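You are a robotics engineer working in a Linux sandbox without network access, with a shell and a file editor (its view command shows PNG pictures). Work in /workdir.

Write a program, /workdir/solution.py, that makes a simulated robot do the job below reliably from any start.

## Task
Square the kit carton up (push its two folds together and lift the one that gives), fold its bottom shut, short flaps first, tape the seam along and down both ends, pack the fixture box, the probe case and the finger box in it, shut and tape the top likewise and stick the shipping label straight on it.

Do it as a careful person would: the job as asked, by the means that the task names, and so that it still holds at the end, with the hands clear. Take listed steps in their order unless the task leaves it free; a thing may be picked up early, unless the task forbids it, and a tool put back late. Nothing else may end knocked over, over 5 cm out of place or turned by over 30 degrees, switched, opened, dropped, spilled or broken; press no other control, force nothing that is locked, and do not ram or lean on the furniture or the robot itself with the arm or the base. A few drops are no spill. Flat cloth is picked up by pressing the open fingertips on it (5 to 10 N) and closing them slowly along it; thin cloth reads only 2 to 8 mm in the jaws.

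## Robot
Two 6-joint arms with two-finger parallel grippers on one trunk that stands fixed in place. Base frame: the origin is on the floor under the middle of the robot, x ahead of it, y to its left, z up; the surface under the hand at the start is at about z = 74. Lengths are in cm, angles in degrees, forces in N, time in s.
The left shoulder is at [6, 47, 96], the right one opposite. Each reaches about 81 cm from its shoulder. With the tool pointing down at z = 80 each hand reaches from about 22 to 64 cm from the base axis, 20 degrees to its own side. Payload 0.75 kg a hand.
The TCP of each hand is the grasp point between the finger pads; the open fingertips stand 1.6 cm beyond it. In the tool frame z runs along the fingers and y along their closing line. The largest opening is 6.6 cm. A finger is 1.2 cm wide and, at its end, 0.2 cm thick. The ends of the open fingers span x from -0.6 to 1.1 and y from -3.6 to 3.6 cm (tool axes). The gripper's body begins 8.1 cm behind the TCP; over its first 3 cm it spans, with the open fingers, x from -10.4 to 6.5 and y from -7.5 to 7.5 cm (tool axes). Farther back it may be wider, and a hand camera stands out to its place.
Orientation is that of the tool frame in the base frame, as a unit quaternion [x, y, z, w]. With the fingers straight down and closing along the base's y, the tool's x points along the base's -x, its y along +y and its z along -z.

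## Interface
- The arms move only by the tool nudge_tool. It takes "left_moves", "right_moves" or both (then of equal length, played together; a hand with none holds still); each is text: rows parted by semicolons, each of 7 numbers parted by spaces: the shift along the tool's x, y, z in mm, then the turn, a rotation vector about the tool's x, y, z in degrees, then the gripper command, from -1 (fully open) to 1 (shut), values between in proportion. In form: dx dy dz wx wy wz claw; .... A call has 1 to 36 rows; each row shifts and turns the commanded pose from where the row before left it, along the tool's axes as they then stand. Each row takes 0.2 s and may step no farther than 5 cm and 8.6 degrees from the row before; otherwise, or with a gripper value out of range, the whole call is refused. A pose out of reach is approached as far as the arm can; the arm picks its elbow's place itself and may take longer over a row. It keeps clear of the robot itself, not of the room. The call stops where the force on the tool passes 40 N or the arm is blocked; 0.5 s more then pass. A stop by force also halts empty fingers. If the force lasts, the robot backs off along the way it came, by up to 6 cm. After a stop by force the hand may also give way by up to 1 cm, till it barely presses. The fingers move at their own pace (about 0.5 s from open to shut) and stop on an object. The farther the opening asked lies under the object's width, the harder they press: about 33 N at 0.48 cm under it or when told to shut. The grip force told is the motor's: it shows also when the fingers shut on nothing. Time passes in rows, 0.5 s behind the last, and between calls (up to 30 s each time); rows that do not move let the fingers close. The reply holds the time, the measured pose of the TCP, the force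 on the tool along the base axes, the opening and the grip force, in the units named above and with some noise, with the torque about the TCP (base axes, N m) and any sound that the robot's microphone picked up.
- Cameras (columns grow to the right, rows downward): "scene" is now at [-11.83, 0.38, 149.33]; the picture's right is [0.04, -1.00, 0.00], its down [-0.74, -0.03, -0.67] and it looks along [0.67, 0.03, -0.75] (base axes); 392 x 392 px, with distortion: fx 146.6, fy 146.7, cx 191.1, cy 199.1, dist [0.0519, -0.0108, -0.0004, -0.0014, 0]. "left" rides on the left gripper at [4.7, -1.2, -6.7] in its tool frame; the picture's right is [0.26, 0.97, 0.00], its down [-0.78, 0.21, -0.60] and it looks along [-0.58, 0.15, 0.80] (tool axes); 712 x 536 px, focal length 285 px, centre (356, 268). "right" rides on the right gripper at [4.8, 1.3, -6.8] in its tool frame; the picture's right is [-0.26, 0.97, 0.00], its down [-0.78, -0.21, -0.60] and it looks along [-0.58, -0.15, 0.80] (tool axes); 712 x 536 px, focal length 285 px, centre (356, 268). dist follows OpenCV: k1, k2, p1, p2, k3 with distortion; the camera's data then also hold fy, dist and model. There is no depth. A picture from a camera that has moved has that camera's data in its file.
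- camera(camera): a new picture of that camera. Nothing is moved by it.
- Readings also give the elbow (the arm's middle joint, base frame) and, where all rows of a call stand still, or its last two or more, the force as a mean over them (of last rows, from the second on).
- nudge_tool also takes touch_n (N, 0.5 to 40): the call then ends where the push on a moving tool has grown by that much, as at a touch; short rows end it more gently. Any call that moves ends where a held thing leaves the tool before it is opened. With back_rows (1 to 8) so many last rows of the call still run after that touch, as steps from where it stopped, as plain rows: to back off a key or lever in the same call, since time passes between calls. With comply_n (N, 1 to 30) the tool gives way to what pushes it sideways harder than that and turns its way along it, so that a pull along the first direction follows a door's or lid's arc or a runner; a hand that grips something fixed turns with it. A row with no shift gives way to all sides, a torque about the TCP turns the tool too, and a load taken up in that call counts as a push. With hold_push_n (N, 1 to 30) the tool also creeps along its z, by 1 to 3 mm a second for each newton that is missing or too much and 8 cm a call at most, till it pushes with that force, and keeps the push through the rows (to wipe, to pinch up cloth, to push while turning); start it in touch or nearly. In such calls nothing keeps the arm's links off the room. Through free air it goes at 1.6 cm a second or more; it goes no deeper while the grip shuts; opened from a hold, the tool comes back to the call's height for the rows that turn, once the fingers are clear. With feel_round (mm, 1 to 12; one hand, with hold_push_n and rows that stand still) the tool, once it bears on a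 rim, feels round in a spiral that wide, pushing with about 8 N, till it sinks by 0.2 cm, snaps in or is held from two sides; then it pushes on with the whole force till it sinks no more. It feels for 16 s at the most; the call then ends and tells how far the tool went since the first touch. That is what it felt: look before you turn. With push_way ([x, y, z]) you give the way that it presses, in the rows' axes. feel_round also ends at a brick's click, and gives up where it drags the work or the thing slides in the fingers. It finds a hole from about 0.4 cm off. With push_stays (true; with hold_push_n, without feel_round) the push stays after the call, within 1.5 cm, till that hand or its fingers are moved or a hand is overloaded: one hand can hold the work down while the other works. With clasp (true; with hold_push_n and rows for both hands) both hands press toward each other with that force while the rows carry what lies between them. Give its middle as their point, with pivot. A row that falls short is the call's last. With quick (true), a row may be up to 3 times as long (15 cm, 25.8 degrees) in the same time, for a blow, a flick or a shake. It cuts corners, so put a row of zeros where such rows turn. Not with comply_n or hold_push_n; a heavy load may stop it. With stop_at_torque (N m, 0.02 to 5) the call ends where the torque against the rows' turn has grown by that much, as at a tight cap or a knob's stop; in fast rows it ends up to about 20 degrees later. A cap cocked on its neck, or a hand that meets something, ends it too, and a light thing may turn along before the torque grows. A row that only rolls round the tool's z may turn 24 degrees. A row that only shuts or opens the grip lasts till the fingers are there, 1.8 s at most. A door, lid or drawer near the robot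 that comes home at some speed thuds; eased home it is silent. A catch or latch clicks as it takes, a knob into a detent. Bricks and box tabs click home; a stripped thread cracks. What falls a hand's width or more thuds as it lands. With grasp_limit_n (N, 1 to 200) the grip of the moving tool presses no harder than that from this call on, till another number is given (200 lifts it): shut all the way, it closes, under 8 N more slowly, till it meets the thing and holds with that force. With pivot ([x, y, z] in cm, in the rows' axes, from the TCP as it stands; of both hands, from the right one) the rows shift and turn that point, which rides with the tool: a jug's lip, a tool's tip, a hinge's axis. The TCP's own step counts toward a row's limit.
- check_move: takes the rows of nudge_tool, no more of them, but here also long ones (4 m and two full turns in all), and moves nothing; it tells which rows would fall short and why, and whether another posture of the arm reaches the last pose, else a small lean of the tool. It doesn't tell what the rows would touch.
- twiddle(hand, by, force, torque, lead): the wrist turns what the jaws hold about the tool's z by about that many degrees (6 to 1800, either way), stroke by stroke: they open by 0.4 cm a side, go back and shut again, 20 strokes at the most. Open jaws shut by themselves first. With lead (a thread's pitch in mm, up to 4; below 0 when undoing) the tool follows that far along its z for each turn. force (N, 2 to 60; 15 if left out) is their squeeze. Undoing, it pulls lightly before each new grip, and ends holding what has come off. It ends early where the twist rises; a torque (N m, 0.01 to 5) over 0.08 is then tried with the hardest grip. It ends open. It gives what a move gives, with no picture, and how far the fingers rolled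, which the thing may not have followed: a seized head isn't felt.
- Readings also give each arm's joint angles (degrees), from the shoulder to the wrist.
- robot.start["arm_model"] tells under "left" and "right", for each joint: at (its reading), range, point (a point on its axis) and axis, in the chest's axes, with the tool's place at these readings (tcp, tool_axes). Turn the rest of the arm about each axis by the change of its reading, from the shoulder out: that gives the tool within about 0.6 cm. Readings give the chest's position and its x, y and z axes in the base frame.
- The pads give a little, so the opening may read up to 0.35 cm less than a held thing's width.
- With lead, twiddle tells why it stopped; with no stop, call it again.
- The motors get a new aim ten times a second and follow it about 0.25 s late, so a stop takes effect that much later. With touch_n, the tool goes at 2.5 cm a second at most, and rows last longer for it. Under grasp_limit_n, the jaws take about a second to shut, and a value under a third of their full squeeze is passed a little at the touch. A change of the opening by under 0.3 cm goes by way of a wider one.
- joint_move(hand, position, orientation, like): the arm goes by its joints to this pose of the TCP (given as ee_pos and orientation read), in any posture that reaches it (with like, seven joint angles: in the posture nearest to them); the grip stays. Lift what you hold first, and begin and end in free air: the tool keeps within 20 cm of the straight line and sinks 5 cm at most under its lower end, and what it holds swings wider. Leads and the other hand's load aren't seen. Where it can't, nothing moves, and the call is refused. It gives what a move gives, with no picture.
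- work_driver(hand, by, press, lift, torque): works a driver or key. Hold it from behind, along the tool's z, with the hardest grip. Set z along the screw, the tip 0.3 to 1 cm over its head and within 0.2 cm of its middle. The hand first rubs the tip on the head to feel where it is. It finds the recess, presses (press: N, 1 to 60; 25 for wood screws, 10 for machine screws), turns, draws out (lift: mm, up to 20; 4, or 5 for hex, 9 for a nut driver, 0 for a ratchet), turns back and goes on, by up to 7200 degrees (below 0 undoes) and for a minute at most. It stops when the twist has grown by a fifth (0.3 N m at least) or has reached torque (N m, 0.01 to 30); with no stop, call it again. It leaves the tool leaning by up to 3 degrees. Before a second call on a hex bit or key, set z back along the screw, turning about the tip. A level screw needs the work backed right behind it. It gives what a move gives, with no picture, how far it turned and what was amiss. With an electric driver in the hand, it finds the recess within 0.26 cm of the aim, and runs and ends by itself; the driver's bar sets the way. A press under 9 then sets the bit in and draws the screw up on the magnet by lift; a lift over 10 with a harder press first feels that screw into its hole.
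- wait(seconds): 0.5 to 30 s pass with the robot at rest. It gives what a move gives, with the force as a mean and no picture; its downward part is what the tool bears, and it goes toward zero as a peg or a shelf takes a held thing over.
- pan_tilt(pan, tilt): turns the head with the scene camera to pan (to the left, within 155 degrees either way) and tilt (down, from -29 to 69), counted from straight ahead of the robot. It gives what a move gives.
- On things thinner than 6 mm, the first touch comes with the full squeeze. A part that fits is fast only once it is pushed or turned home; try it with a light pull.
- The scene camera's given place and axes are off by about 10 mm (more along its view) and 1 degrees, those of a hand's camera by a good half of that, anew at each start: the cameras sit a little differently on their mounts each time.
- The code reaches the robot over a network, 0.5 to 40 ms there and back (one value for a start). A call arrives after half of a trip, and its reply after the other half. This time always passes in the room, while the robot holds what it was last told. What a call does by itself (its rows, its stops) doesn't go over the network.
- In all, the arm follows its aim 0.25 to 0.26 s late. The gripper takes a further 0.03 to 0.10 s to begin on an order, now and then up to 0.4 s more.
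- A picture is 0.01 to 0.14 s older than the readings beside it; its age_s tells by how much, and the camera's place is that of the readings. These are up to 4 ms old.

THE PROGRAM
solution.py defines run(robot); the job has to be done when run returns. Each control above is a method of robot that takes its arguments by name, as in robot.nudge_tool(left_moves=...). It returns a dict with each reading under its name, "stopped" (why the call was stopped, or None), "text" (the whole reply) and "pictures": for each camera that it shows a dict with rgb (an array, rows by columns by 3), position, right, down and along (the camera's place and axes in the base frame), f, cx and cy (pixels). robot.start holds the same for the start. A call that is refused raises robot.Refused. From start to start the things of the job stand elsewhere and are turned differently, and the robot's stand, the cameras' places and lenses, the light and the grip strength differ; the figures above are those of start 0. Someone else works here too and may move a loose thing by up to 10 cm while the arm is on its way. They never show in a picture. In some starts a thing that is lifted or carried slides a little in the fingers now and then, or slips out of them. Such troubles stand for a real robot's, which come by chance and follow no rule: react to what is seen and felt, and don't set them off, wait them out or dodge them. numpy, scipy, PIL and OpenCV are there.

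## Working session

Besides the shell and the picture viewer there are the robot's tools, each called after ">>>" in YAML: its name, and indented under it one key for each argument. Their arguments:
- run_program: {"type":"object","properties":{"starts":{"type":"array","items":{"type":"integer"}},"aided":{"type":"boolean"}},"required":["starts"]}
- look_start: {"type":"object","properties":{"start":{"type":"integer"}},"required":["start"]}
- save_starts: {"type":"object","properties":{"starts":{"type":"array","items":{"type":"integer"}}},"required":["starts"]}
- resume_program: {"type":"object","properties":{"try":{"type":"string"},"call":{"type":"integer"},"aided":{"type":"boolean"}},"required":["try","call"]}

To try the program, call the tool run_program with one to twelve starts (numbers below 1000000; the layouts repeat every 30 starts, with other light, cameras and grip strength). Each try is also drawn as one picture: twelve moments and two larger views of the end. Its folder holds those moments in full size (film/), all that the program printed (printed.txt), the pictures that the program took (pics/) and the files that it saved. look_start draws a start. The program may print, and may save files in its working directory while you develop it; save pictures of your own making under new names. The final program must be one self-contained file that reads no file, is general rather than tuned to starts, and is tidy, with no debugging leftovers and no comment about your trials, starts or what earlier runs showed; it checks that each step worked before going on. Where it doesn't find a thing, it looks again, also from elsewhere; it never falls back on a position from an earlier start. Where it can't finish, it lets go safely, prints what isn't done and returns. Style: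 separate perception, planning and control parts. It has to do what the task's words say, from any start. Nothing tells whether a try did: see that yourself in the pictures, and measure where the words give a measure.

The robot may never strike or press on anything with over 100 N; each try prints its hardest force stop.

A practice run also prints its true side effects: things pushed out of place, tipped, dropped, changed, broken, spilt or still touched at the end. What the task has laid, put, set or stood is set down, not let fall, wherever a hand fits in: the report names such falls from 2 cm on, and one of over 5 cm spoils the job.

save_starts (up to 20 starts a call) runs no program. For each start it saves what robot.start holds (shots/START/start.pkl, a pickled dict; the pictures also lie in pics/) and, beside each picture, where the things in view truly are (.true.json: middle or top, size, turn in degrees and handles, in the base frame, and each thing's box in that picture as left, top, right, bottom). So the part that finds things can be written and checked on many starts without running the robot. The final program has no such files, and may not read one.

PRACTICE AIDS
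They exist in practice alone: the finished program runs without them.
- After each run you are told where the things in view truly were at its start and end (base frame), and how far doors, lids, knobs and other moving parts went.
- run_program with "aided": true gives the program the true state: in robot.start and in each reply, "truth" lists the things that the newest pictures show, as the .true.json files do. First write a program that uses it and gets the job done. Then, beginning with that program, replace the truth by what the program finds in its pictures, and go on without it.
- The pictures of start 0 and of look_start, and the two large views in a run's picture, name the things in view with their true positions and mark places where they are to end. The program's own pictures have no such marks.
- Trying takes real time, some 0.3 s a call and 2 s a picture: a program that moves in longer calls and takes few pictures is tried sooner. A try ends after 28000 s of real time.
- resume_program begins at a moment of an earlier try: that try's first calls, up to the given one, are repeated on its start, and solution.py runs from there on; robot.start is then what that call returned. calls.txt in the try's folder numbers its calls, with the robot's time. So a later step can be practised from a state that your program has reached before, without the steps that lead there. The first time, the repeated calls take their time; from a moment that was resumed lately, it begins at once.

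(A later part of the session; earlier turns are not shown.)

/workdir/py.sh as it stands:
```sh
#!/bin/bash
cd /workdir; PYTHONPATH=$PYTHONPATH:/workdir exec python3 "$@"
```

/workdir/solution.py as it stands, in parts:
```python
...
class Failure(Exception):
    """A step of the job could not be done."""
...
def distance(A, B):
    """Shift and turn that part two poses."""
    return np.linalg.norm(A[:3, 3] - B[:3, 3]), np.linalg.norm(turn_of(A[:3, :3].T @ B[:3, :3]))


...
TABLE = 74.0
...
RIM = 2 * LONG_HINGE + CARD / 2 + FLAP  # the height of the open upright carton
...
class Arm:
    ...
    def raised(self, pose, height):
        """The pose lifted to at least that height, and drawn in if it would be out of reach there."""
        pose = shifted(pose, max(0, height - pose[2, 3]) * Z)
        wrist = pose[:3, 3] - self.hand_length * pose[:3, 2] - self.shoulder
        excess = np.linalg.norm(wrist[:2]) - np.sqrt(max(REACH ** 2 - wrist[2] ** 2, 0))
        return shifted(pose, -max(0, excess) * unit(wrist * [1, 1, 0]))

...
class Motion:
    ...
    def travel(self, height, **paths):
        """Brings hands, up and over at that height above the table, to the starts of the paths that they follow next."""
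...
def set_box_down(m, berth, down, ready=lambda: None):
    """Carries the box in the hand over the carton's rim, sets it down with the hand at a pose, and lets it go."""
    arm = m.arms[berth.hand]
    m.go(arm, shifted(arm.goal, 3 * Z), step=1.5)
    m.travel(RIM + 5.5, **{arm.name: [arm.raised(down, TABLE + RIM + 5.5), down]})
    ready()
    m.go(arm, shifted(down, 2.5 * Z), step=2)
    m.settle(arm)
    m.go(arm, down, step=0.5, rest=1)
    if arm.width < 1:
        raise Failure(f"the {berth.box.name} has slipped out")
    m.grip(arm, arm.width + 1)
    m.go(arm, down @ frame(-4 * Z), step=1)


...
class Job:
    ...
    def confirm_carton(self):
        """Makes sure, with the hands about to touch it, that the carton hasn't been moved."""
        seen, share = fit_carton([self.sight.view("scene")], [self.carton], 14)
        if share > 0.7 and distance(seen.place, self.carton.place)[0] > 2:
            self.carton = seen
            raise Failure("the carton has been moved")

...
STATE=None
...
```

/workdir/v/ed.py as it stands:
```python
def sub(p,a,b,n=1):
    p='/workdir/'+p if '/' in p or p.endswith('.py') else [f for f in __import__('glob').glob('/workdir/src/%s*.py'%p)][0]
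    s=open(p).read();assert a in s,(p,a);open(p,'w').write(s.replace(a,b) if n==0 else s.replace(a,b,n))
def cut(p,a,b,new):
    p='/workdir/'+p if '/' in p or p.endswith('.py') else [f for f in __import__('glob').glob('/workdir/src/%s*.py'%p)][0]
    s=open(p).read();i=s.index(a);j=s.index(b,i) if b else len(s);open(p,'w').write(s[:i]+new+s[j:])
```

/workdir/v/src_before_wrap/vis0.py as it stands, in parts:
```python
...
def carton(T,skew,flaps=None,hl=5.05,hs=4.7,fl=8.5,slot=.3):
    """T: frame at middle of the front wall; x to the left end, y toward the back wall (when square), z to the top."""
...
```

```bash
cd /workdir; sed -n 1,124p src/p7_pack.py; sed -n 1,77p src/p8_job.py; sed -n 188,372p src/p8_job.py; cat dry.py; cat mk.sh
```

```text
# ======================================================================================
# Planning: packing and labelling
# ======================================================================================

LABEL_OFFSET = -4.2  # from the seam


class Berth:
    """Where a box goes in the carton, by which hand, and how that hand leans to keep clear of the flaps."""

    def __init__(self, box, hand, x, level, heading, dip, lean, play):
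        self.box, self.hand, self.level = box, hand, level
        self.play = play  # how far it may lie toward an end before it is in a short flap's way
        width, height = box.size[1:]
        self.grip = tip_at([0, 0, max(0.8, height - 2.4) - height / 2], pointing(0, dip))
        self.rest = frame([x, 0, level + height / 2], rot(Z, heading))
        underside = frame([x, 0, level + width / 2 * abs(sin(lean))], rot(Y, lean) @ rot(Z, heading))
        self.entry = underside @ frame(height / 2 * Z)

    def hand_pose(self, carton, grasp, box):
        """The hand's pose that sets a box down here which it has gripped so. The jaws square a box as they lift it."""
        return carton.place @ self.entry @ frame(-(self.grip @ inv(grasp) @ box)[0, 3] * X) @ self.grip

    def has(self, pose):
        """Whether a box with that pose in the carton's frame lies in the berth."""
        x, y, z = abs(pose[:3, 3] - self.rest[:3, 3])
        return x < 1.2 and y < self.play and z < 0.45 and abs(pose[:3, 0] @ self.rest[:3, 0]) > cos(10)


BERTHS = [Berth(PROBE_CASE, "left", -2.9, FLOOR, -90, 80, 15, 0.7),
          Berth(FINGER_BOX, "right", 2.9, FLOOR, 90, 80, -15, 1.2),
          Berth(FIXTURE_BOX, "left", 2.4, FLOOR + FINGER_BOX.size[2], 0, 72, 0, 0.55)]


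def clearance(pose, carton, hand=HAND_BODY):
    """How far the hand keeps from the walls and flaps of the open upright carton, be it inside or outside."""
    x, y, z = apply(inv(carton.place) @ pose, hand).T
    flare = -np.tan(np.radians(np.where(x < 0, *carton.upper[:2]))) * np.clip(z - carton.lid, 0, FLAP)
    depth = np.minimum(HALF_WIDTH + flare - abs(x), HALF_LENGTH - abs(y))
    return np.maximum(depth if carton.holds(pose[:3, 3]) else -depth - CARD, z - RIM).min()


def gap_to(obstacles, pose, body=HAND_BODY):
    """How far the points of a body keep from some blocks."""
    return min((abs(apply(inv(place) @ pose, body)) - halves).max(1).min() for place, halves in obstacles)


def ease(arm, pose, carton, obstacles, hand=HAND_BODY):
    """How easily a hand comes down to a pose between the carton and some blocks: up to 15, and under 0 if it can't."""
    room = 10 * min(gap_to(obstacles, pose, hand), clearance(pose, carton, hand))
    reach = max(min(arm.margin(q), arm.margin(arm.inverse(shifted(pose, 7 * Z), q))) * (1 if q[4] > 0 else 0.3)
                for q in arm.postures(pose))
    return min(15, room, 2 * room, reach, 4 * reach)


def box_grasp(arm, berth, box, carton, obstacles, missed):
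    """The best pose from which to grip a box: from either end and, for reach or room, leaning, askew or off its middle.

    Poses like those in which the hand has missed it count for less.
    """
    def merit(choice):
        pose, cost = choice
        alike = sum(max(np.divide(distance(pose, other), (2, 14))) < 1 for other in missed)
        return ease(arm, pose, carton, obstacles) - cost - 7 * alike
    off = berth.box.size[0] / 2 - 2.2
    choices = [(box @ frame(x * X, rot(Z, flip + skew) @ rot(X, lean)) @ berth.grip,
                (abs(lean) + abs(skew)) / 3 + 2 * abs(x))
               for flip in (0, 180) for lean in range(-24, 25, 8) for skew in (-24, -12, 0, 12, 24) for x in (-off, 0, off)]
    return max(choices, key=merit)[0]


def tipping_pose(arm, berth, place, carton, obstacles):
    """The pose from which a box that is held on its side is let go, on its edge, to sink flat at a free place."""
    def merit(pose):
        return ease(arm, pose, carton, obstacles, np.r_[HAND_BODY, ends]) - abs(arm.postures(pose)[0][3:]).sum() / 50
    length, _, height = berth.box.size
    ends = apply(inv(berth.grip), [[x * length, y, z] for x in (-0.5, 0.5) for y in (-2.5, 2.5) for z in (-2, 2)])
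    middle = shifted(place, (TABLE + 0.75 * height - place[2, 3]) * Z)
    return max((middle @ frame(R=rot(Z, turn) @ rot(X, lean)) @ berth.grip
                for turn in range(0, 360, 30) for lean in (-48, 48)), key=merit)


def way_out(arm, berth, box, carton, obstacles):
    """The shift that brings a box to where it is easier to grip, and not near the table's front edge."""
    def merit(way):
        moved = shifted(box, way)
        grip = max(ease(arm, moved @ frame(R=rot(Z, flip)) @ berth.grip, carton, obstacles) for flip in (0, 180))
        passage = min(gap_to(obstacles, shifted(box, share * way), rim) for share in (0.5, 1))
        return min(grip, 10 * passage) - np.linalg.norm(way) / 2
    if carton.holds(box[:3, 3]):
        return (carton.place[:3, 3] - box[:3, 3]) * [0.7, 0.7, 0]
    rim = berth.box.size * [[x, y, 0] for x in np.linspace(-0.5, 0.5, 7) for y in (-0.5, 0.5)]
    ways = [length * rot(Z, heading) @ X for length in (3, 5, 7) for heading in range(0, 360, 20)]
    return max((way for way in ways if way[0] > min(0, 30 - box[0, 3])), key=merit)


def drag_box(m, berth, box, carton, obstacles):
    """Presses the shut fingers on a box that lies too near something, and draws it away from there."""
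    arm = m.arms[berth.hand]
    way = way_out(arm, berth, box, carton, obstacles)
    top = box[:3, 3] + berth.box.size[2] / 2 * Z + 0.5 * unit(way)
    press = max((tip_at(top, carton.place[:3, :3] @ rot(Z, heading) @ rot(X, lean) @ pointing(0, dip))
                 for heading in range(0, 360, 45) for lean in (0, -16, 16, -32, 32) for dip in (80, 95, 65, 110)),
                key=lambda pose: ease(arm, pose, carton, obstacles, SHUT_HAND))
    m.set_opening(arm, 0)
    m.travel(RIM + 5.5, **{arm.name: [shifted(press, 3 * Z), press]})
    m.go(arm, [(press, -4 * Z), (shifted(press, way), 3 * unit(way) - 4 * Z), shifted(press, way + 3 * Z)], step=0.4)


def pick_box(m, berth, grasp, ready):
    """Grips a box. Tells whether it is held by its width, and not, as when it lies on its side, by its height."""
    arm, (_, width, height) = m.arms[berth.hand], berth.box.size
    m.set_opening(arm, OPEN_WIDTH)
    m.travel(RIM + 5.5, **{arm.name: [shifted(grasp, 9 * Z), grasp]})
    ready()
    m.go(arm, shifted(grasp, 4 * Z), step=1.5)
    m.go(arm, grasp, step=0.7)
    m.grip(arm, 0)
    m.go(arm, shifted(grasp, 2 * Z), step=1)
    if not height - 0.6 < arm.width < width + 0.8:
        raise Failure(f"the {berth.box.name} isn't in the jaws")
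    return arm.width > (width + height) / 2


# ======================================================================================
# Planning: the job
# ======================================================================================

HOME = np.array([35.0, -18, 117, 0, 71, 0])  # clear of the work and of the head's view
SURVEY = {  # postures well above the table that tell the joints' offsets apart
    "left": [[52, 52, 40, 34, 90, 110], [64, 0, 116, -46, 30, 48], [74, 34, 58, -28, 106, -38],
             [44, 32, 76, -20, 82, -94], [38, 52, 46, 42, 70, -84], [14, -30, 154, 62, 46, -138],
             [-10, 2, 110, 52, 76, -116]],
    "right": [[20, -24, 144, 72, 24, -42], [-6, 32, 90, 46, 88, -118], [-18, -14, 152, 54, 66, -154],
              [64, 26, 90, -22, 88, -34], [60, -12, 124, -48, 26, 30], [60, 48, 48, -40, 84, 62],
              [42, 42, 46, 30, 108, 74]]}
TRIES_PER_STEP = 8
SAFE_HEIGHT = 30.0  # over the table, and over the carton however it stands


class Flaw(Failure):
    """A poor result that doesn't bar the later steps, and is put up with after some tries."""

    def __init__(self, text, tries):
        super().__init__(text)
        self.tries = tries


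class Job:
    """The steps of the job. Each looks first, checks its result, and can be begun again after a failure."""

    def __init__(self, robot):
        self.m = Motion(robot)
        self.sight = Sight(self.m)
        self.carton = None
        self.held = None  # a hand that holds a thing, the jaws' width on it, and a way to put it down
        self.places = {}  # where things lay when they were picked up
        self.doubted = {}  # where things were expected, but not seen
        self.missed = []  # grasps that have not yet brought a box up
        self.dragged = False  # whether the last try at a box only drew it clear
        self.flaws = []

    def steps(self):
        def shut(end, place):
            return [(f"fold the {end}'s short flaps", self.shut_short_flaps), (f"shut and tape the {end}", self.seal),
                    ("set the carton straight", lambda: self.set_at(place, 1.5))]
        return [("find the carton", self.survey), ("square the carton up", self.square),
                ("stand it bottom up", lambda: self.turn_to(BOTTOM_UP)), *shut("bottom", on_table(43, -6)),
                ("turn it over", lambda: self.turn_to(UPRIGHT)), ("spread its flaps", self.open_top),
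                *[(f"pack the {berth.box.name}", lambda berth=berth: self.pack(berth)) for berth in BERTHS],
                *shut("top", LABELLING_PLACE),
                ("stick the label on", self.stick_label), ("rub the label down", self.smooth_label),
                ("put the tape gun back", self.tidy_gun), ("withdraw the hands", self.go_home)]

    # Looking

    def go_home(self, hands=HANDS):
        for name in hands:
            self.m.set_opening(self.m.arms[name], OPEN_WIDTH)
        self.m.travel(SAFE_HEIGHT, **{name: self.m.arms[name].forward(HOME) for name in hands})

    def locate_carton(self, hands=HANDS, others=()):
        """Looks at the carton, which should be as last known or like one of the others. Gives the views."""
        m = self.m
        for dip in (72, 62, 80):
            middle, paths = shifted(self.carton.place, self.carton.middle * Z)[:3, 3], {}
            for arm in (m.arms[name] for name in hands):
                m.set_opening(arm, OPEN_WIDTH)
                axes = pointing(heading_of(middle - arm.shoulder) - 10 * arm.side, dip)
                paths[arm.name] = self.sight.viewpoint(arm, middle, axes, 40)
            m.travel(SAFE_HEIGHT, **paths)
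            views = [self.sight.view(name) for name in hands]
            carton, share = fit_carton(views, [self.carton, *others])
            if share > 0.7:
                self.carton = carton
                return views
            self.go_home(hands)
            carton, share = fit_carton([self.sight.view("scene")], [self.carton, *others], 14)
            self.carton = carton if share > 0.7 else self.carton
        raise Failure("the carton doesn't look as it should")

    def set_at(self, place, within):
        """Carries the carton to a place, unless it stands within so many cm, and four times as many degrees, of it."""
        if max(np.divide(distance(self.carton.place, place), (1, 4))) > within:
            self.carton = carry(self.m, self.carton, place, 0, self.confirm_carton)
            self.locate_carton()

    def open_top(self):
        self.set_at(PACKING_PLACE, 3)
        self.carton = spread_flaps(self.m, self.carton, self.confirm_carton)
        self.locate_carton()
        if max(self.carton.upper[:2]) > -7:
            raise Failure("the long flaps haven't stayed apart")

    def shut_short_flaps(self):
        self.set_at(TURNING_PLACES[self.carton.turns], 4)
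        self.carton = fold_short_flaps(self.m, self.carton, self.confirm_carton)
        self.locate_carton()

    def find_gun(self):
        """The gun's pose. One that has fallen elsewhere, or on its other side, is first laid back."""
        for _ in range(3):
            gun = self.approach(self.m.right, GUN, lambda pose: pointing(heading_of(pose[:3, 0]), 90), 32)
            if gun[2, 2] > 0 and agree(GUN, gun, self.places.get(GUN, gun), 3.5):
                return gun
            if GUN in self.places:
                restore_gun(self.m, gun, self.places[GUN])
        raise Failure("the tape gun doesn't lie as it should")

    def take_gun(self):
        """Picks the gun up. Gives the hand's pose on it, as the other hand sees it."""
        m = self.m
        found = self.find_gun()
        gun = grasp_gun(m, found, self.carton, lambda: self.confirm(m.right, GUN_HANDLE, found))
        place = self.places.setdefault(GUN, gun)
        self.hold(m.right, lambda: return_gun(m, place, self.carton))
        raise_gun(m, gun, self.carton)
        expected = m.right.pose @ inv(GUN_GRIP) @ frame(GUN_HOLD)
        held, score = search(self.sight.view("left"), HELD_GUN, expected, [1.2, 0, 1, 0, 30, 0])
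        if score < SEEN:
            raise Failure("the tape gun isn't seen in the hand")
        return frame(GUN_HOLD) @ inv(held) @ m.right.pose

    def is_taped(self):
        """Whether the upper flaps stay shut, and tape shows along their seam and down both ends."""
        end = apply(self.carton.place, [0, -HALF_LENGTH, self.carton.lid - 2])
        self.m.travel(SAFE_HEIGHT, right=self.sight.viewpoint(self.m.right, end, pointing(115, 58), 24))
        views = [self.sight.view("right")] + self.locate_carton(others=[self.carton.folded(53, 92)])
        return self.carton.shut and min(tape_shows(views, self.carton)) > 0.8

    def seal(self):
        """Folds the upper long flaps and tapes the seam."""
        self.set_at(TAPING_PLACE, 2)
        if self.carton.shut and self.is_taped():
            return
        self.carton = fold_long_flaps(self.m, self.carton, self.confirm_carton)
        self.locate_carton(["right"])
        lay_tape(self.m, self.carton, self.take_gun())
        self.put_down()
        del self.places[GUN]
        if not self.is_taped():
            text = "the tape isn't seen all along the seam and on both ends"
            raise Flaw(text, tries=4) if self.carton.shut else Failure(text)

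    def tidy_gun(self):
        """Lays the gun back, if it has slipped out on its way there."""
        try:
            if GUN in self.places:
                self.find_gun()
        except Failure as failure:
            raise Flaw(str(failure), tries=2) from failure

    def pack(self, berth):
        """Sets a box in its berth, be it from the table or from where it has come to lie in the carton."""
        def grasp_at(pose):
            return box_grasp(arm, berth, pose, self.carton, obstacles, self.missed)
        m, arm, box, rank = self.m, self.m.arms[berth.hand], berth.box, BERTHS.index(berth)
        self.set_at(PACKING_PLACE, 3)
        self.go_home()
        obstacles = self.surroundings([LABEL, GUN] + [later.box for later in BERTHS[rank + 1:]])
        obstacles += [(self.carton.place @ filled.rest, filled.box.size / 2) for filled in BERTHS[:rank]]
        pose = self.look_inside(arm.name, box, berth.level) if box in self.places else None
        if pose is None:
            pose = self.approach(arm, box, lambda pose: grasp_at(pose)[:3, :3], 24)
        grasp = grasp_at(pose)
        hemmed = self.carton.spares(pose[:3, 3]) and gap_to(obstacles, grasp) < 0.7 and not self.dragged
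        self.dragged = hemmed or clearance(grasp, self.carton) < -0.6
        if self.dragged:
            drag_box(m, berth, pose, self.carton, obstacles)
            raise Failure(f"the {box.name} lay too near something, and had to be drawn away first")
        self.missed.append(grasp)
        level = pick_box(m, berth, grasp, lambda: self.confirm(arm, box, pose))
        self.missed.clear()
        self.places.setdefault(box, pose)
        self.hold(arm, lambda: set_box_down(m, berth, grasp))
        if not level:
            set_box_down(m, berth, tipping_pose(arm, berth, self.places[box], self.carton, obstacles))
            self.held = None
            raise Failure(f"the {box.name} lay on its side, and had to be tipped over first")
        set_box_down(m, berth, berth.hand_pose(self.carton, grasp, pose), self.confirm_carton)
        self.held = None
        self.locate_carton()
        packed = self.look_inside(arm.name, box, berth.level)
        if packed is None or not berth.has(inv(self.carton.place) @ packed):
            raise Failure(f"the {box.name} doesn't lie in its place")

    def stick_label(self):
        m = self.m
        if LABEL not in self.places or self.label_on_carton() is None:
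            self.set_at(LABELLING_PLACE, 3)
            label = self.approach(m.left, LABEL, lambda pose: pose[:3, :3] @ pointing(0, 90), 24)
            pinch_label(m, label)
            self.places[LABEL] = label
            self.hold(m.left, lambda: lay_label(m, self.carton, self.confirm_carton))
            peel_label(m, label)
            self.put_down()
            if self.label_on_carton() is None:
                raise Failure("the label isn't on the carton")

    def label_on_carton(self):
        """The label's pose on the carton's top, or None."""
        views = self.locate_carton()
        middle = apply(self.carton.place, [0, 0, self.carton.lid])
        pose, score = max((find_thing(view, LABEL, middle, (9, 9)) for view in views), key=lambda found: found[1])
        return pose if score > SEEN else None

    def smooth_label(self):
        label = self.label_on_carton()
        if label is None:
            raise Failure("the label isn't on the carton")
        rub_label(self.m, self.carton, label)
        if abs(label[:3, 0] @ self.carton.place[:3, 0]) > sin(5):
            raise Flaw("the label sits askew", tries=1)

    # Holding things, and failures

    def hold(self, arm, way_down):
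        self.held = arm, arm.width, way_down

    def put_down(self):
        """Puts down what a hand holds, unless it has slipped out."""
        arm, width, way_down = self.held
        if abs(arm.width - width) < 0.8:
            way_down()
        arm.unload()
        self.held = None

    def let_go(self):
        """Frees the hands from whatever they touch or hold."""
        m = self.m
        for _ in range(3):
            try:
                for arm in m.arms.values():
                    if not self.held or arm is not self.held[0]:
                        m.grip(arm, OPEN_WIDTH)
                m.back_off(SAFE_HEIGHT + 12 * (m.right.load[0] > 0))
                if self.held:
                    self.put_down()
                return
            except Failure as failure:
                print(f"Withdrawing the hands: {failure}.")

    def attempt(self, name, step):
        """Does a step; after a failure it looks at the carton anew and begins again. Tells whether it succeeded."""
        for count in range(TRIES_PER_STEP):
            try:
                if count and self.carton:
                    self.locate_carton(others=self.carton.variants())
                step()
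                return True
            except Failure as failure:
                print(f"Trying to {name}: {failure}.")
                self.let_go()
                if isinstance(failure, Flaw) and count + 1 >= failure.tries:
                    self.flaws.append(str(failure))
                    return True
        return False


def run(robot):
    job = Job(robot)
    steps = job.steps()
    while steps and job.attempt(*steps[0]):
        del steps[0]
    undone = job.flaws + [name for name, _ in steps]
    print(f"Not done: {'; '.join(undone)}." if undone else "The carton is packed, taped and labelled.")
# dry run of the job with an ideal robot and ideal sight: dry.py layouts [first step, last step]
from lib import *
import traceback,collections
src=open('/workdir/src/dev.py').read();exec(src[src.index('def hand_points'):src.index('def audit')])
import lib;G=lib.__dict__
def sdist(P,blocks):
    d=np.full(len(P),99.)
    for T,h in blocks:
        q=abs(apply(inv(T),P))-h;d=np.minimum(d,np.linalg.norm(np.maximum(q,0),axis=1)+np.minimum(q.max(1),0))
    return d
def dense(a,q,w):
    P,r=arm_points(a,q,w);T=a.chain(q)[0]
    E=np.array([[x,y,z] for x in (-3,3) for y in np.linspace(-7.5,7.5,9) for z in (-8,-11)]+[[x,y,z] for x in (-10.4,-8,-6) for y in (-2.2,0,2.2) for z in (-9,-11,-13.5)])
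    return np.r_[P,apply(T,E)],np.r_[r,np.zeros(len(E))]
GUNS=pickle.load(open('/tmp/guns.pkl','rb'));GUNS[29]=frame([52,-38,76.9],rot(Z,10));GUNS[7][0,3]=64
FREE={'travel','pinch_label','raise_gun','return_gun','grasp_gun','peel_label','survey','let_go'}
def dry(n,lo=0,hi=99):
    st=start(n);T=truth(n);worst=collections.defaultdict(lambda:(99,));poses={'tape gun':GUNS[n]}
    for th in (PROBE_CASE,FINGER_BOX,FIXTURE_BOX,LABEL):
        t=T.get(th.name) or truth(0)[th.name];poses[th.name]=frame([*t['centre'][:2],th.height],rot(Z,wrap(t['yaw']+(90 if th is LABEL else 0),180)))
    obst={th.name:[(poses[th.name],th.size/2)] for th in (PROBE_CASE,FINGER_BOX,FIXTURE_BOX)}
    obst['tape gun']=[(GUNS[n]@frame([3.6,.9,0]),(5,5,2.9)),(GUNS[n]@frame([-9,-1.65,0]),(6.3,1,1.5))]
    obst['feeder']=[(poses['shipping label']@frame([2.6,0,-3.8]),(5.9,6,3.75))];obst['deck']=[(frame([0,0,78.3]),(17.5,70,5))];obst['leaflet']=[(frame([max(64.6,T['kit carton']['centre'][0]+20,(71 if n==1 else 0)),-3,74],rot(Y,12))@frame([3,0,14]),(3,28,14))]
    S=dict(step='',held=0,rows={h:[] for h in HANDS})
    class Fake:
        Refused=RuntimeError;start=st
        def __getattr__(s,name):
            def f(**k):
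                r=dict(st,text='heard: snap',stopped=None);m=job.m;fn=[f.name for f in traceback.extract_stack()]
                fn=[x for x in fn if x not in('f','call','move','go','play','grip','settle','jump','<lambda>')];key=S['step']+' '+'/'.join(fn[-2:] if fn[-1]=='travel' else fn[-1:])
                R={h:S['rows'][h] or [a.goal_angles] for h,a in m.arms.items()};moving=[h for h in HANDS if S['rows'][h]];S['rows']={h:[] for h in HANDS}
                def note(kind,v,*x):
                    if v<worst[key,kind][0]: worst[key,kind]=(v,*x)
                for i in range(max(map(len,R.values())) if lo<=int(S['step'] or 0)<=hi else 0):
                    Q={h:R[h][min(i,len(R[h])-1)] for h in HANDS};PT={h:dense(a,Q[h],(1-a.claw)*3.3) for h,a in m.arms.items()}
                    for h in moving:
                        a=m.arms[h];P,rad=PT[h];note(h[0]+' margin',a.margin(Q[h])/2,Q[h].round().astype(int))
                        def near(nm,B): d=sdist(P,B)-rad;j=d.argmin();note(h[0]+nm,d[j],'part',apply(inv(a.chain(Q[h])[0]),P[j]).round(),'at',P[j].round())
                        if fn[-1] in FREE and job.carton and fn[-2] not in('lock_square','set_box_down'): near(' carton',job.carton.blocks())
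                        for nm,B in obst.items():
                            if not(nm=='tape gun' and 'gun' in fn[-1] or nm=='tape gun' and a.load[0] or ('pick_box' in fn or 'set_box_down' in fn or 'look_inside' in fn or 'pack' in fn and 'locate_carton' in fn) and nm==S.get('box') or nm=='feeder' and fn[-1]=='peel_label'): near(' '+nm,B)
                    (P,r1),(Q2,r2)=PT.values();D=np.linalg.norm(P[:,None]-Q2,axis=2)-r1[:,None]-r2;j=np.unravel_index(D.argmin(),D.shape);note('arms',D[j],apply(inv(m.left.chain(Q['left'])[0]),P[j[0]]).round(),apply(inv(m.right.chain(Q['right'])[0]),Q2[j[1]]).round(),P[j[0]].round())
                for h,a in m.arms.items():
                    q=a.goal_angles;T=a.forward(q);w=(1-a.claw)*3.3
                    if w==0: w=2.2 if 'seal' in fn else S['held']
                    r[h+'_ee_pos']=T[:3,3];r[h+'_orientation']=Rotation.from_matrix(T[:3,:3]).as_quat();r[h+'_joint angles']=np.insert(q,2,0);r[h+'_gripper_width']=w
                return r
            return f
    def row(a,goal,push):
        a.goal,a.goal_angles,a.push=goal,a.inverse(goal,a.goal_angles),push;S['rows'][a.name].append(a.goal_angles);return ''
    Arm.row=row;Sight.view=lambda s,n:None
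    def ft(v,th,mid,span,allowed=None):
        if span[1]==52: return poses[th.name],1
        S['held']=th.size[1];S['box']=th.name
        if th is LABEL and mid[2]>83: return job.carton.place@frame([LABEL_OFFSET,0,job.carton.lid],rot(Z,-90)),1
        return poses[th.name],1
    G.update(find_thing=ft,find_inside=lambda v,b,c,l:(c.place@[x for x in BERTHS if x.box is b][0].rest,1),fit_carton=lambda V,g,l=6:(g[0],1),search=lambda v,t,g,*a,**k:(g,1),tape_shows=lambda *a:[1],**FAKES)
    job=Job(Fake());t=T['kit carton'];job.carton=Carton(on_table(*t['centre'][:2],t['yaw']+90)@frame(-HALF_WIDTH*Y))
    for a in job.m.arms.values(): job.m.jump(a,HOME)
    for k,(name,step) in list(enumerate(job.steps()))[1:hi+1]:
        S['step']=str(k)
        try: step()
        except Failure as e: print(n,k,'FAIL',e)
        if name.startswith('pack'): obst.pop(name[9:])
        if 'short' in name: job.carton=replace(job.carton,place=shifted(job.carton.place,[1.2,.8,0])@frame(R=rot(Z,1)))
    return {k:v for k,v in worst.items() if v[0]<1}
FAKES={}
if __name__=='__main__':
    from multiprocessing import Pool
    N=eval(sys.argv[1]);ar=[int(x) for x in sys.argv[2:]];O=collections.defaultdict(list)
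    for n,w in zip(N,Pool(2).starmap(dry,[(n,*ar) for n in N])):
        for k,v in w.items(): O[k].append((round(v[0],1),n,*v[1:]))
    for k in sorted([k for k in O if not('gun' in k[0] and 'leaflet' in k[1])],key=lambda k:(int(k[0].split()[0]) if k[0][0]!=' ' else 0,k)):
        v=sorted(O[k],key=lambda x:x[0]);print(*k,'|',' '.join('%s:%s'%(x[1],x[0]) for x in v[:6]),'(%d)'%len(v),*v[0][2:])
#!/bin/bash
# mk.sh 'python settings' [checkpoint.pkl]   (dev build);  mk.sh final  (plain build)
cd /workdir
if [ "$1" = final ]; then cat src/p[0-9]*.py > solution.py; else
if [ -n "$2" ]; then ST="STATE='$(base64 -w0 $2)'"; else ST="STATE=None"; fi
(cat src/p[0-9]*.py src/dev.py; echo "$ST"; echo "$1") > solution.py; fi
python3 -m py_compile solution.py
```

```bash
cd /workdir; grep -n "def travel" -A40 src/p3_control.py; grep -n "def raised" -A22 src/p3_control.py; nproc; free -g
```

```text
222:    def travel(self, height, **paths):
223-        """Brings hands, up and over at that height above the table, to the starts of the paths that they follow next."""
224-        firsts, ups, ends = {}, {}, {}
225-        for name, path in paths.items():
226-            path = [w[0] if isinstance(w, tuple) else w for w in (path if isinstance(path, list) else [path])]
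227-            firsts[name], (ups[name], ends[name]) = path[0], self.arms[name].crossing(path, TABLE + height)
228-        self.move(**ups)
229-        self.swing(**ends)
230-        self.move(**firsts, step=2)
231-        self.settle(*(self.arms[name] for name in paths))
232-
233-    def move(self, left=None, right=None, step=3.0, turn=6.0, rest=0, **options):
234-        """Plays the hands' paths together; fails if the robot stops on the way.
235-
236-        A path is a waypoint or a list of them; a waypoint is a pose, or a pose and the force to exert there.
237-        """
238-        paths = {}
239-        for arm, path in ((self.left, left), (self.right, right)):
240-            if path is not None:
241-                path = path if isinstance(path, list) else [path]
242-                paths[arm] = [(arm.goal, arm.push)] + [w if isinstance(w, tuple) else (w, np.zeros(3)) for w in path]
243-        ticks = []
244-        for i in range(1, max(map(len, paths.values()))):
245-            legs = {arm: (path[min(i, len(path)) - 1], path[min(i, len(path) - 1)]) for arm, path in paths.items()}
246-            count = max(max(*np.divide(distance(A, B), (step, turn)), np.linalg.norm(np.subtract(f, g)) / 5)
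247-                        for (A, f), (B, g) in legs.values())
248-            for s in np.linspace(0, 1, max(1, int(np.ceil(count - 1e-6))) + 1)[1:]:
249-                ticks.append({arm: (between(A, B, s), (1 - s) * np.asarray(f) + s * np.asarray(g))
250-                              for arm, ((A, f), (B, g)) in legs.items()})
251-        ticks += ticks[-1:] * rest
252-        for first in range(0, len(ticks), 36):
253-            rows = {f"{arm.name}_moves": "; ".join(arm.row(*tick[arm]) for tick in ticks[first:first + 36])
254-                    for arm in paths}
255-            reply = self.call("nudge_tool", **rows, **options)
256-            if reply["stopped"]:
257-                for arm in paths:
258-                    arm.restart()
259-                raise Failure(f"a move was stopped ({reply['stopped']})")
260-
261-    def go(self, arm, path, **options):
262-        self.move(**{arm.name: path}, **options)
145:    def raised(self, pose, height):
146-        """The pose lifted to at least that height, and drawn in if it would be out of reach there."""
147-        pose = shifted(pose, max(0, height - pose[2, 3]) * Z)
148-        wrist = pose[:3, 3] - self.hand_length * pose[:3, 2] - self.shoulder
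149-        excess = np.linalg.norm(wrist[:2]) - np.sqrt(max(REACH ** 2 - wrist[2] ** 2, 0))
150-        return shifted(pose, -max(0, excess) * unit(wrist * [1, 1, 0]))
151-
152-    def crossing(self, path, height):
153-        """A pose over the present one, and joint angles over a path's start, between which the hand keeps its height."""
154-        for level in height + np.arange(0, 24, 3):
155-            up = self.raised(self.goal, level)
156-            start, end = self.inverse(up, self.goal_angles), self.posture_for([self.raised(path[0], level)] + path)
157-            if min(apply(self.forward(q), HAND_BODY)[:, 2].min() for q in np.linspace(start, end, 11)) > height - 4.5:
158-                break
159-        return up, end
160-
161-    def swing_to(self, end):
162-        """A path that runs straight in the joints' angles."""
163-        start = self.goal_angles
164-        count = int(abs(end - start).max() / 2) + 1
165-        path = [self.forward(start + (end - start) * k / count) for k in range(count + 1)]
166-        kept = path[:1]
167-        for pose, after in zip(path[1:], path[2:]):
2
               total        used        free      shared  buff/cache   available
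Mem:               3           0           3           0           0           3
Swap:              0           0           0
```

```bash
cd /workdir; cat > e.py <<'EOF'
from ed import *
sub('p7','''    m.travel(RIM + 5.5, **{arm.name: [arm.raised(down, TABLE + RIM + 5.5), down]})''','''    m.travel(RIM + 9, **{arm.name: [arm.raised(down, TABLE + RIM + 5.5), down]})''')
sub('p8','''        """Makes sure, with the hands about to touch it, that the carton hasn't been moved."""
''','''        """Makes sure, with the hands about to touch it, that the carton hasn't been moved, unless found there twice."""
        if Carton in self.doubted and distance(self.doubted.pop(Carton), self.carton.place)[0] < 1:
            return
''')
sub('p8','''            self.carton = seen
            raise Failure("the carton has been moved")''','''            self.doubted[Carton], self.carton = self.carton.place, seen
            raise Failure("the carton has been moved")''')
EOF
PYTHONPATH=v python3 e.py; ./mk.sh final; export OMP_NUM_THREADS=1; time timeout 170 ./py.sh dry.py 'list(range(0,30,2))+[1,27]' 8 10 2>&1 | grep -E "set_box|FAIL|Error|Trace" | cut -c1-200; awk 'length>125' solution.py; grep -c "STATE" solution.py
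```

```text
27 8 FAIL the probe case lay too near something, and had to be drawn away first
0
real	0m36.595s
user	1m7.553s
sys	0m0.368s
```

```bash
cd /workdir; cp solution.py v/final_b.py
```

```text
(no output)
```

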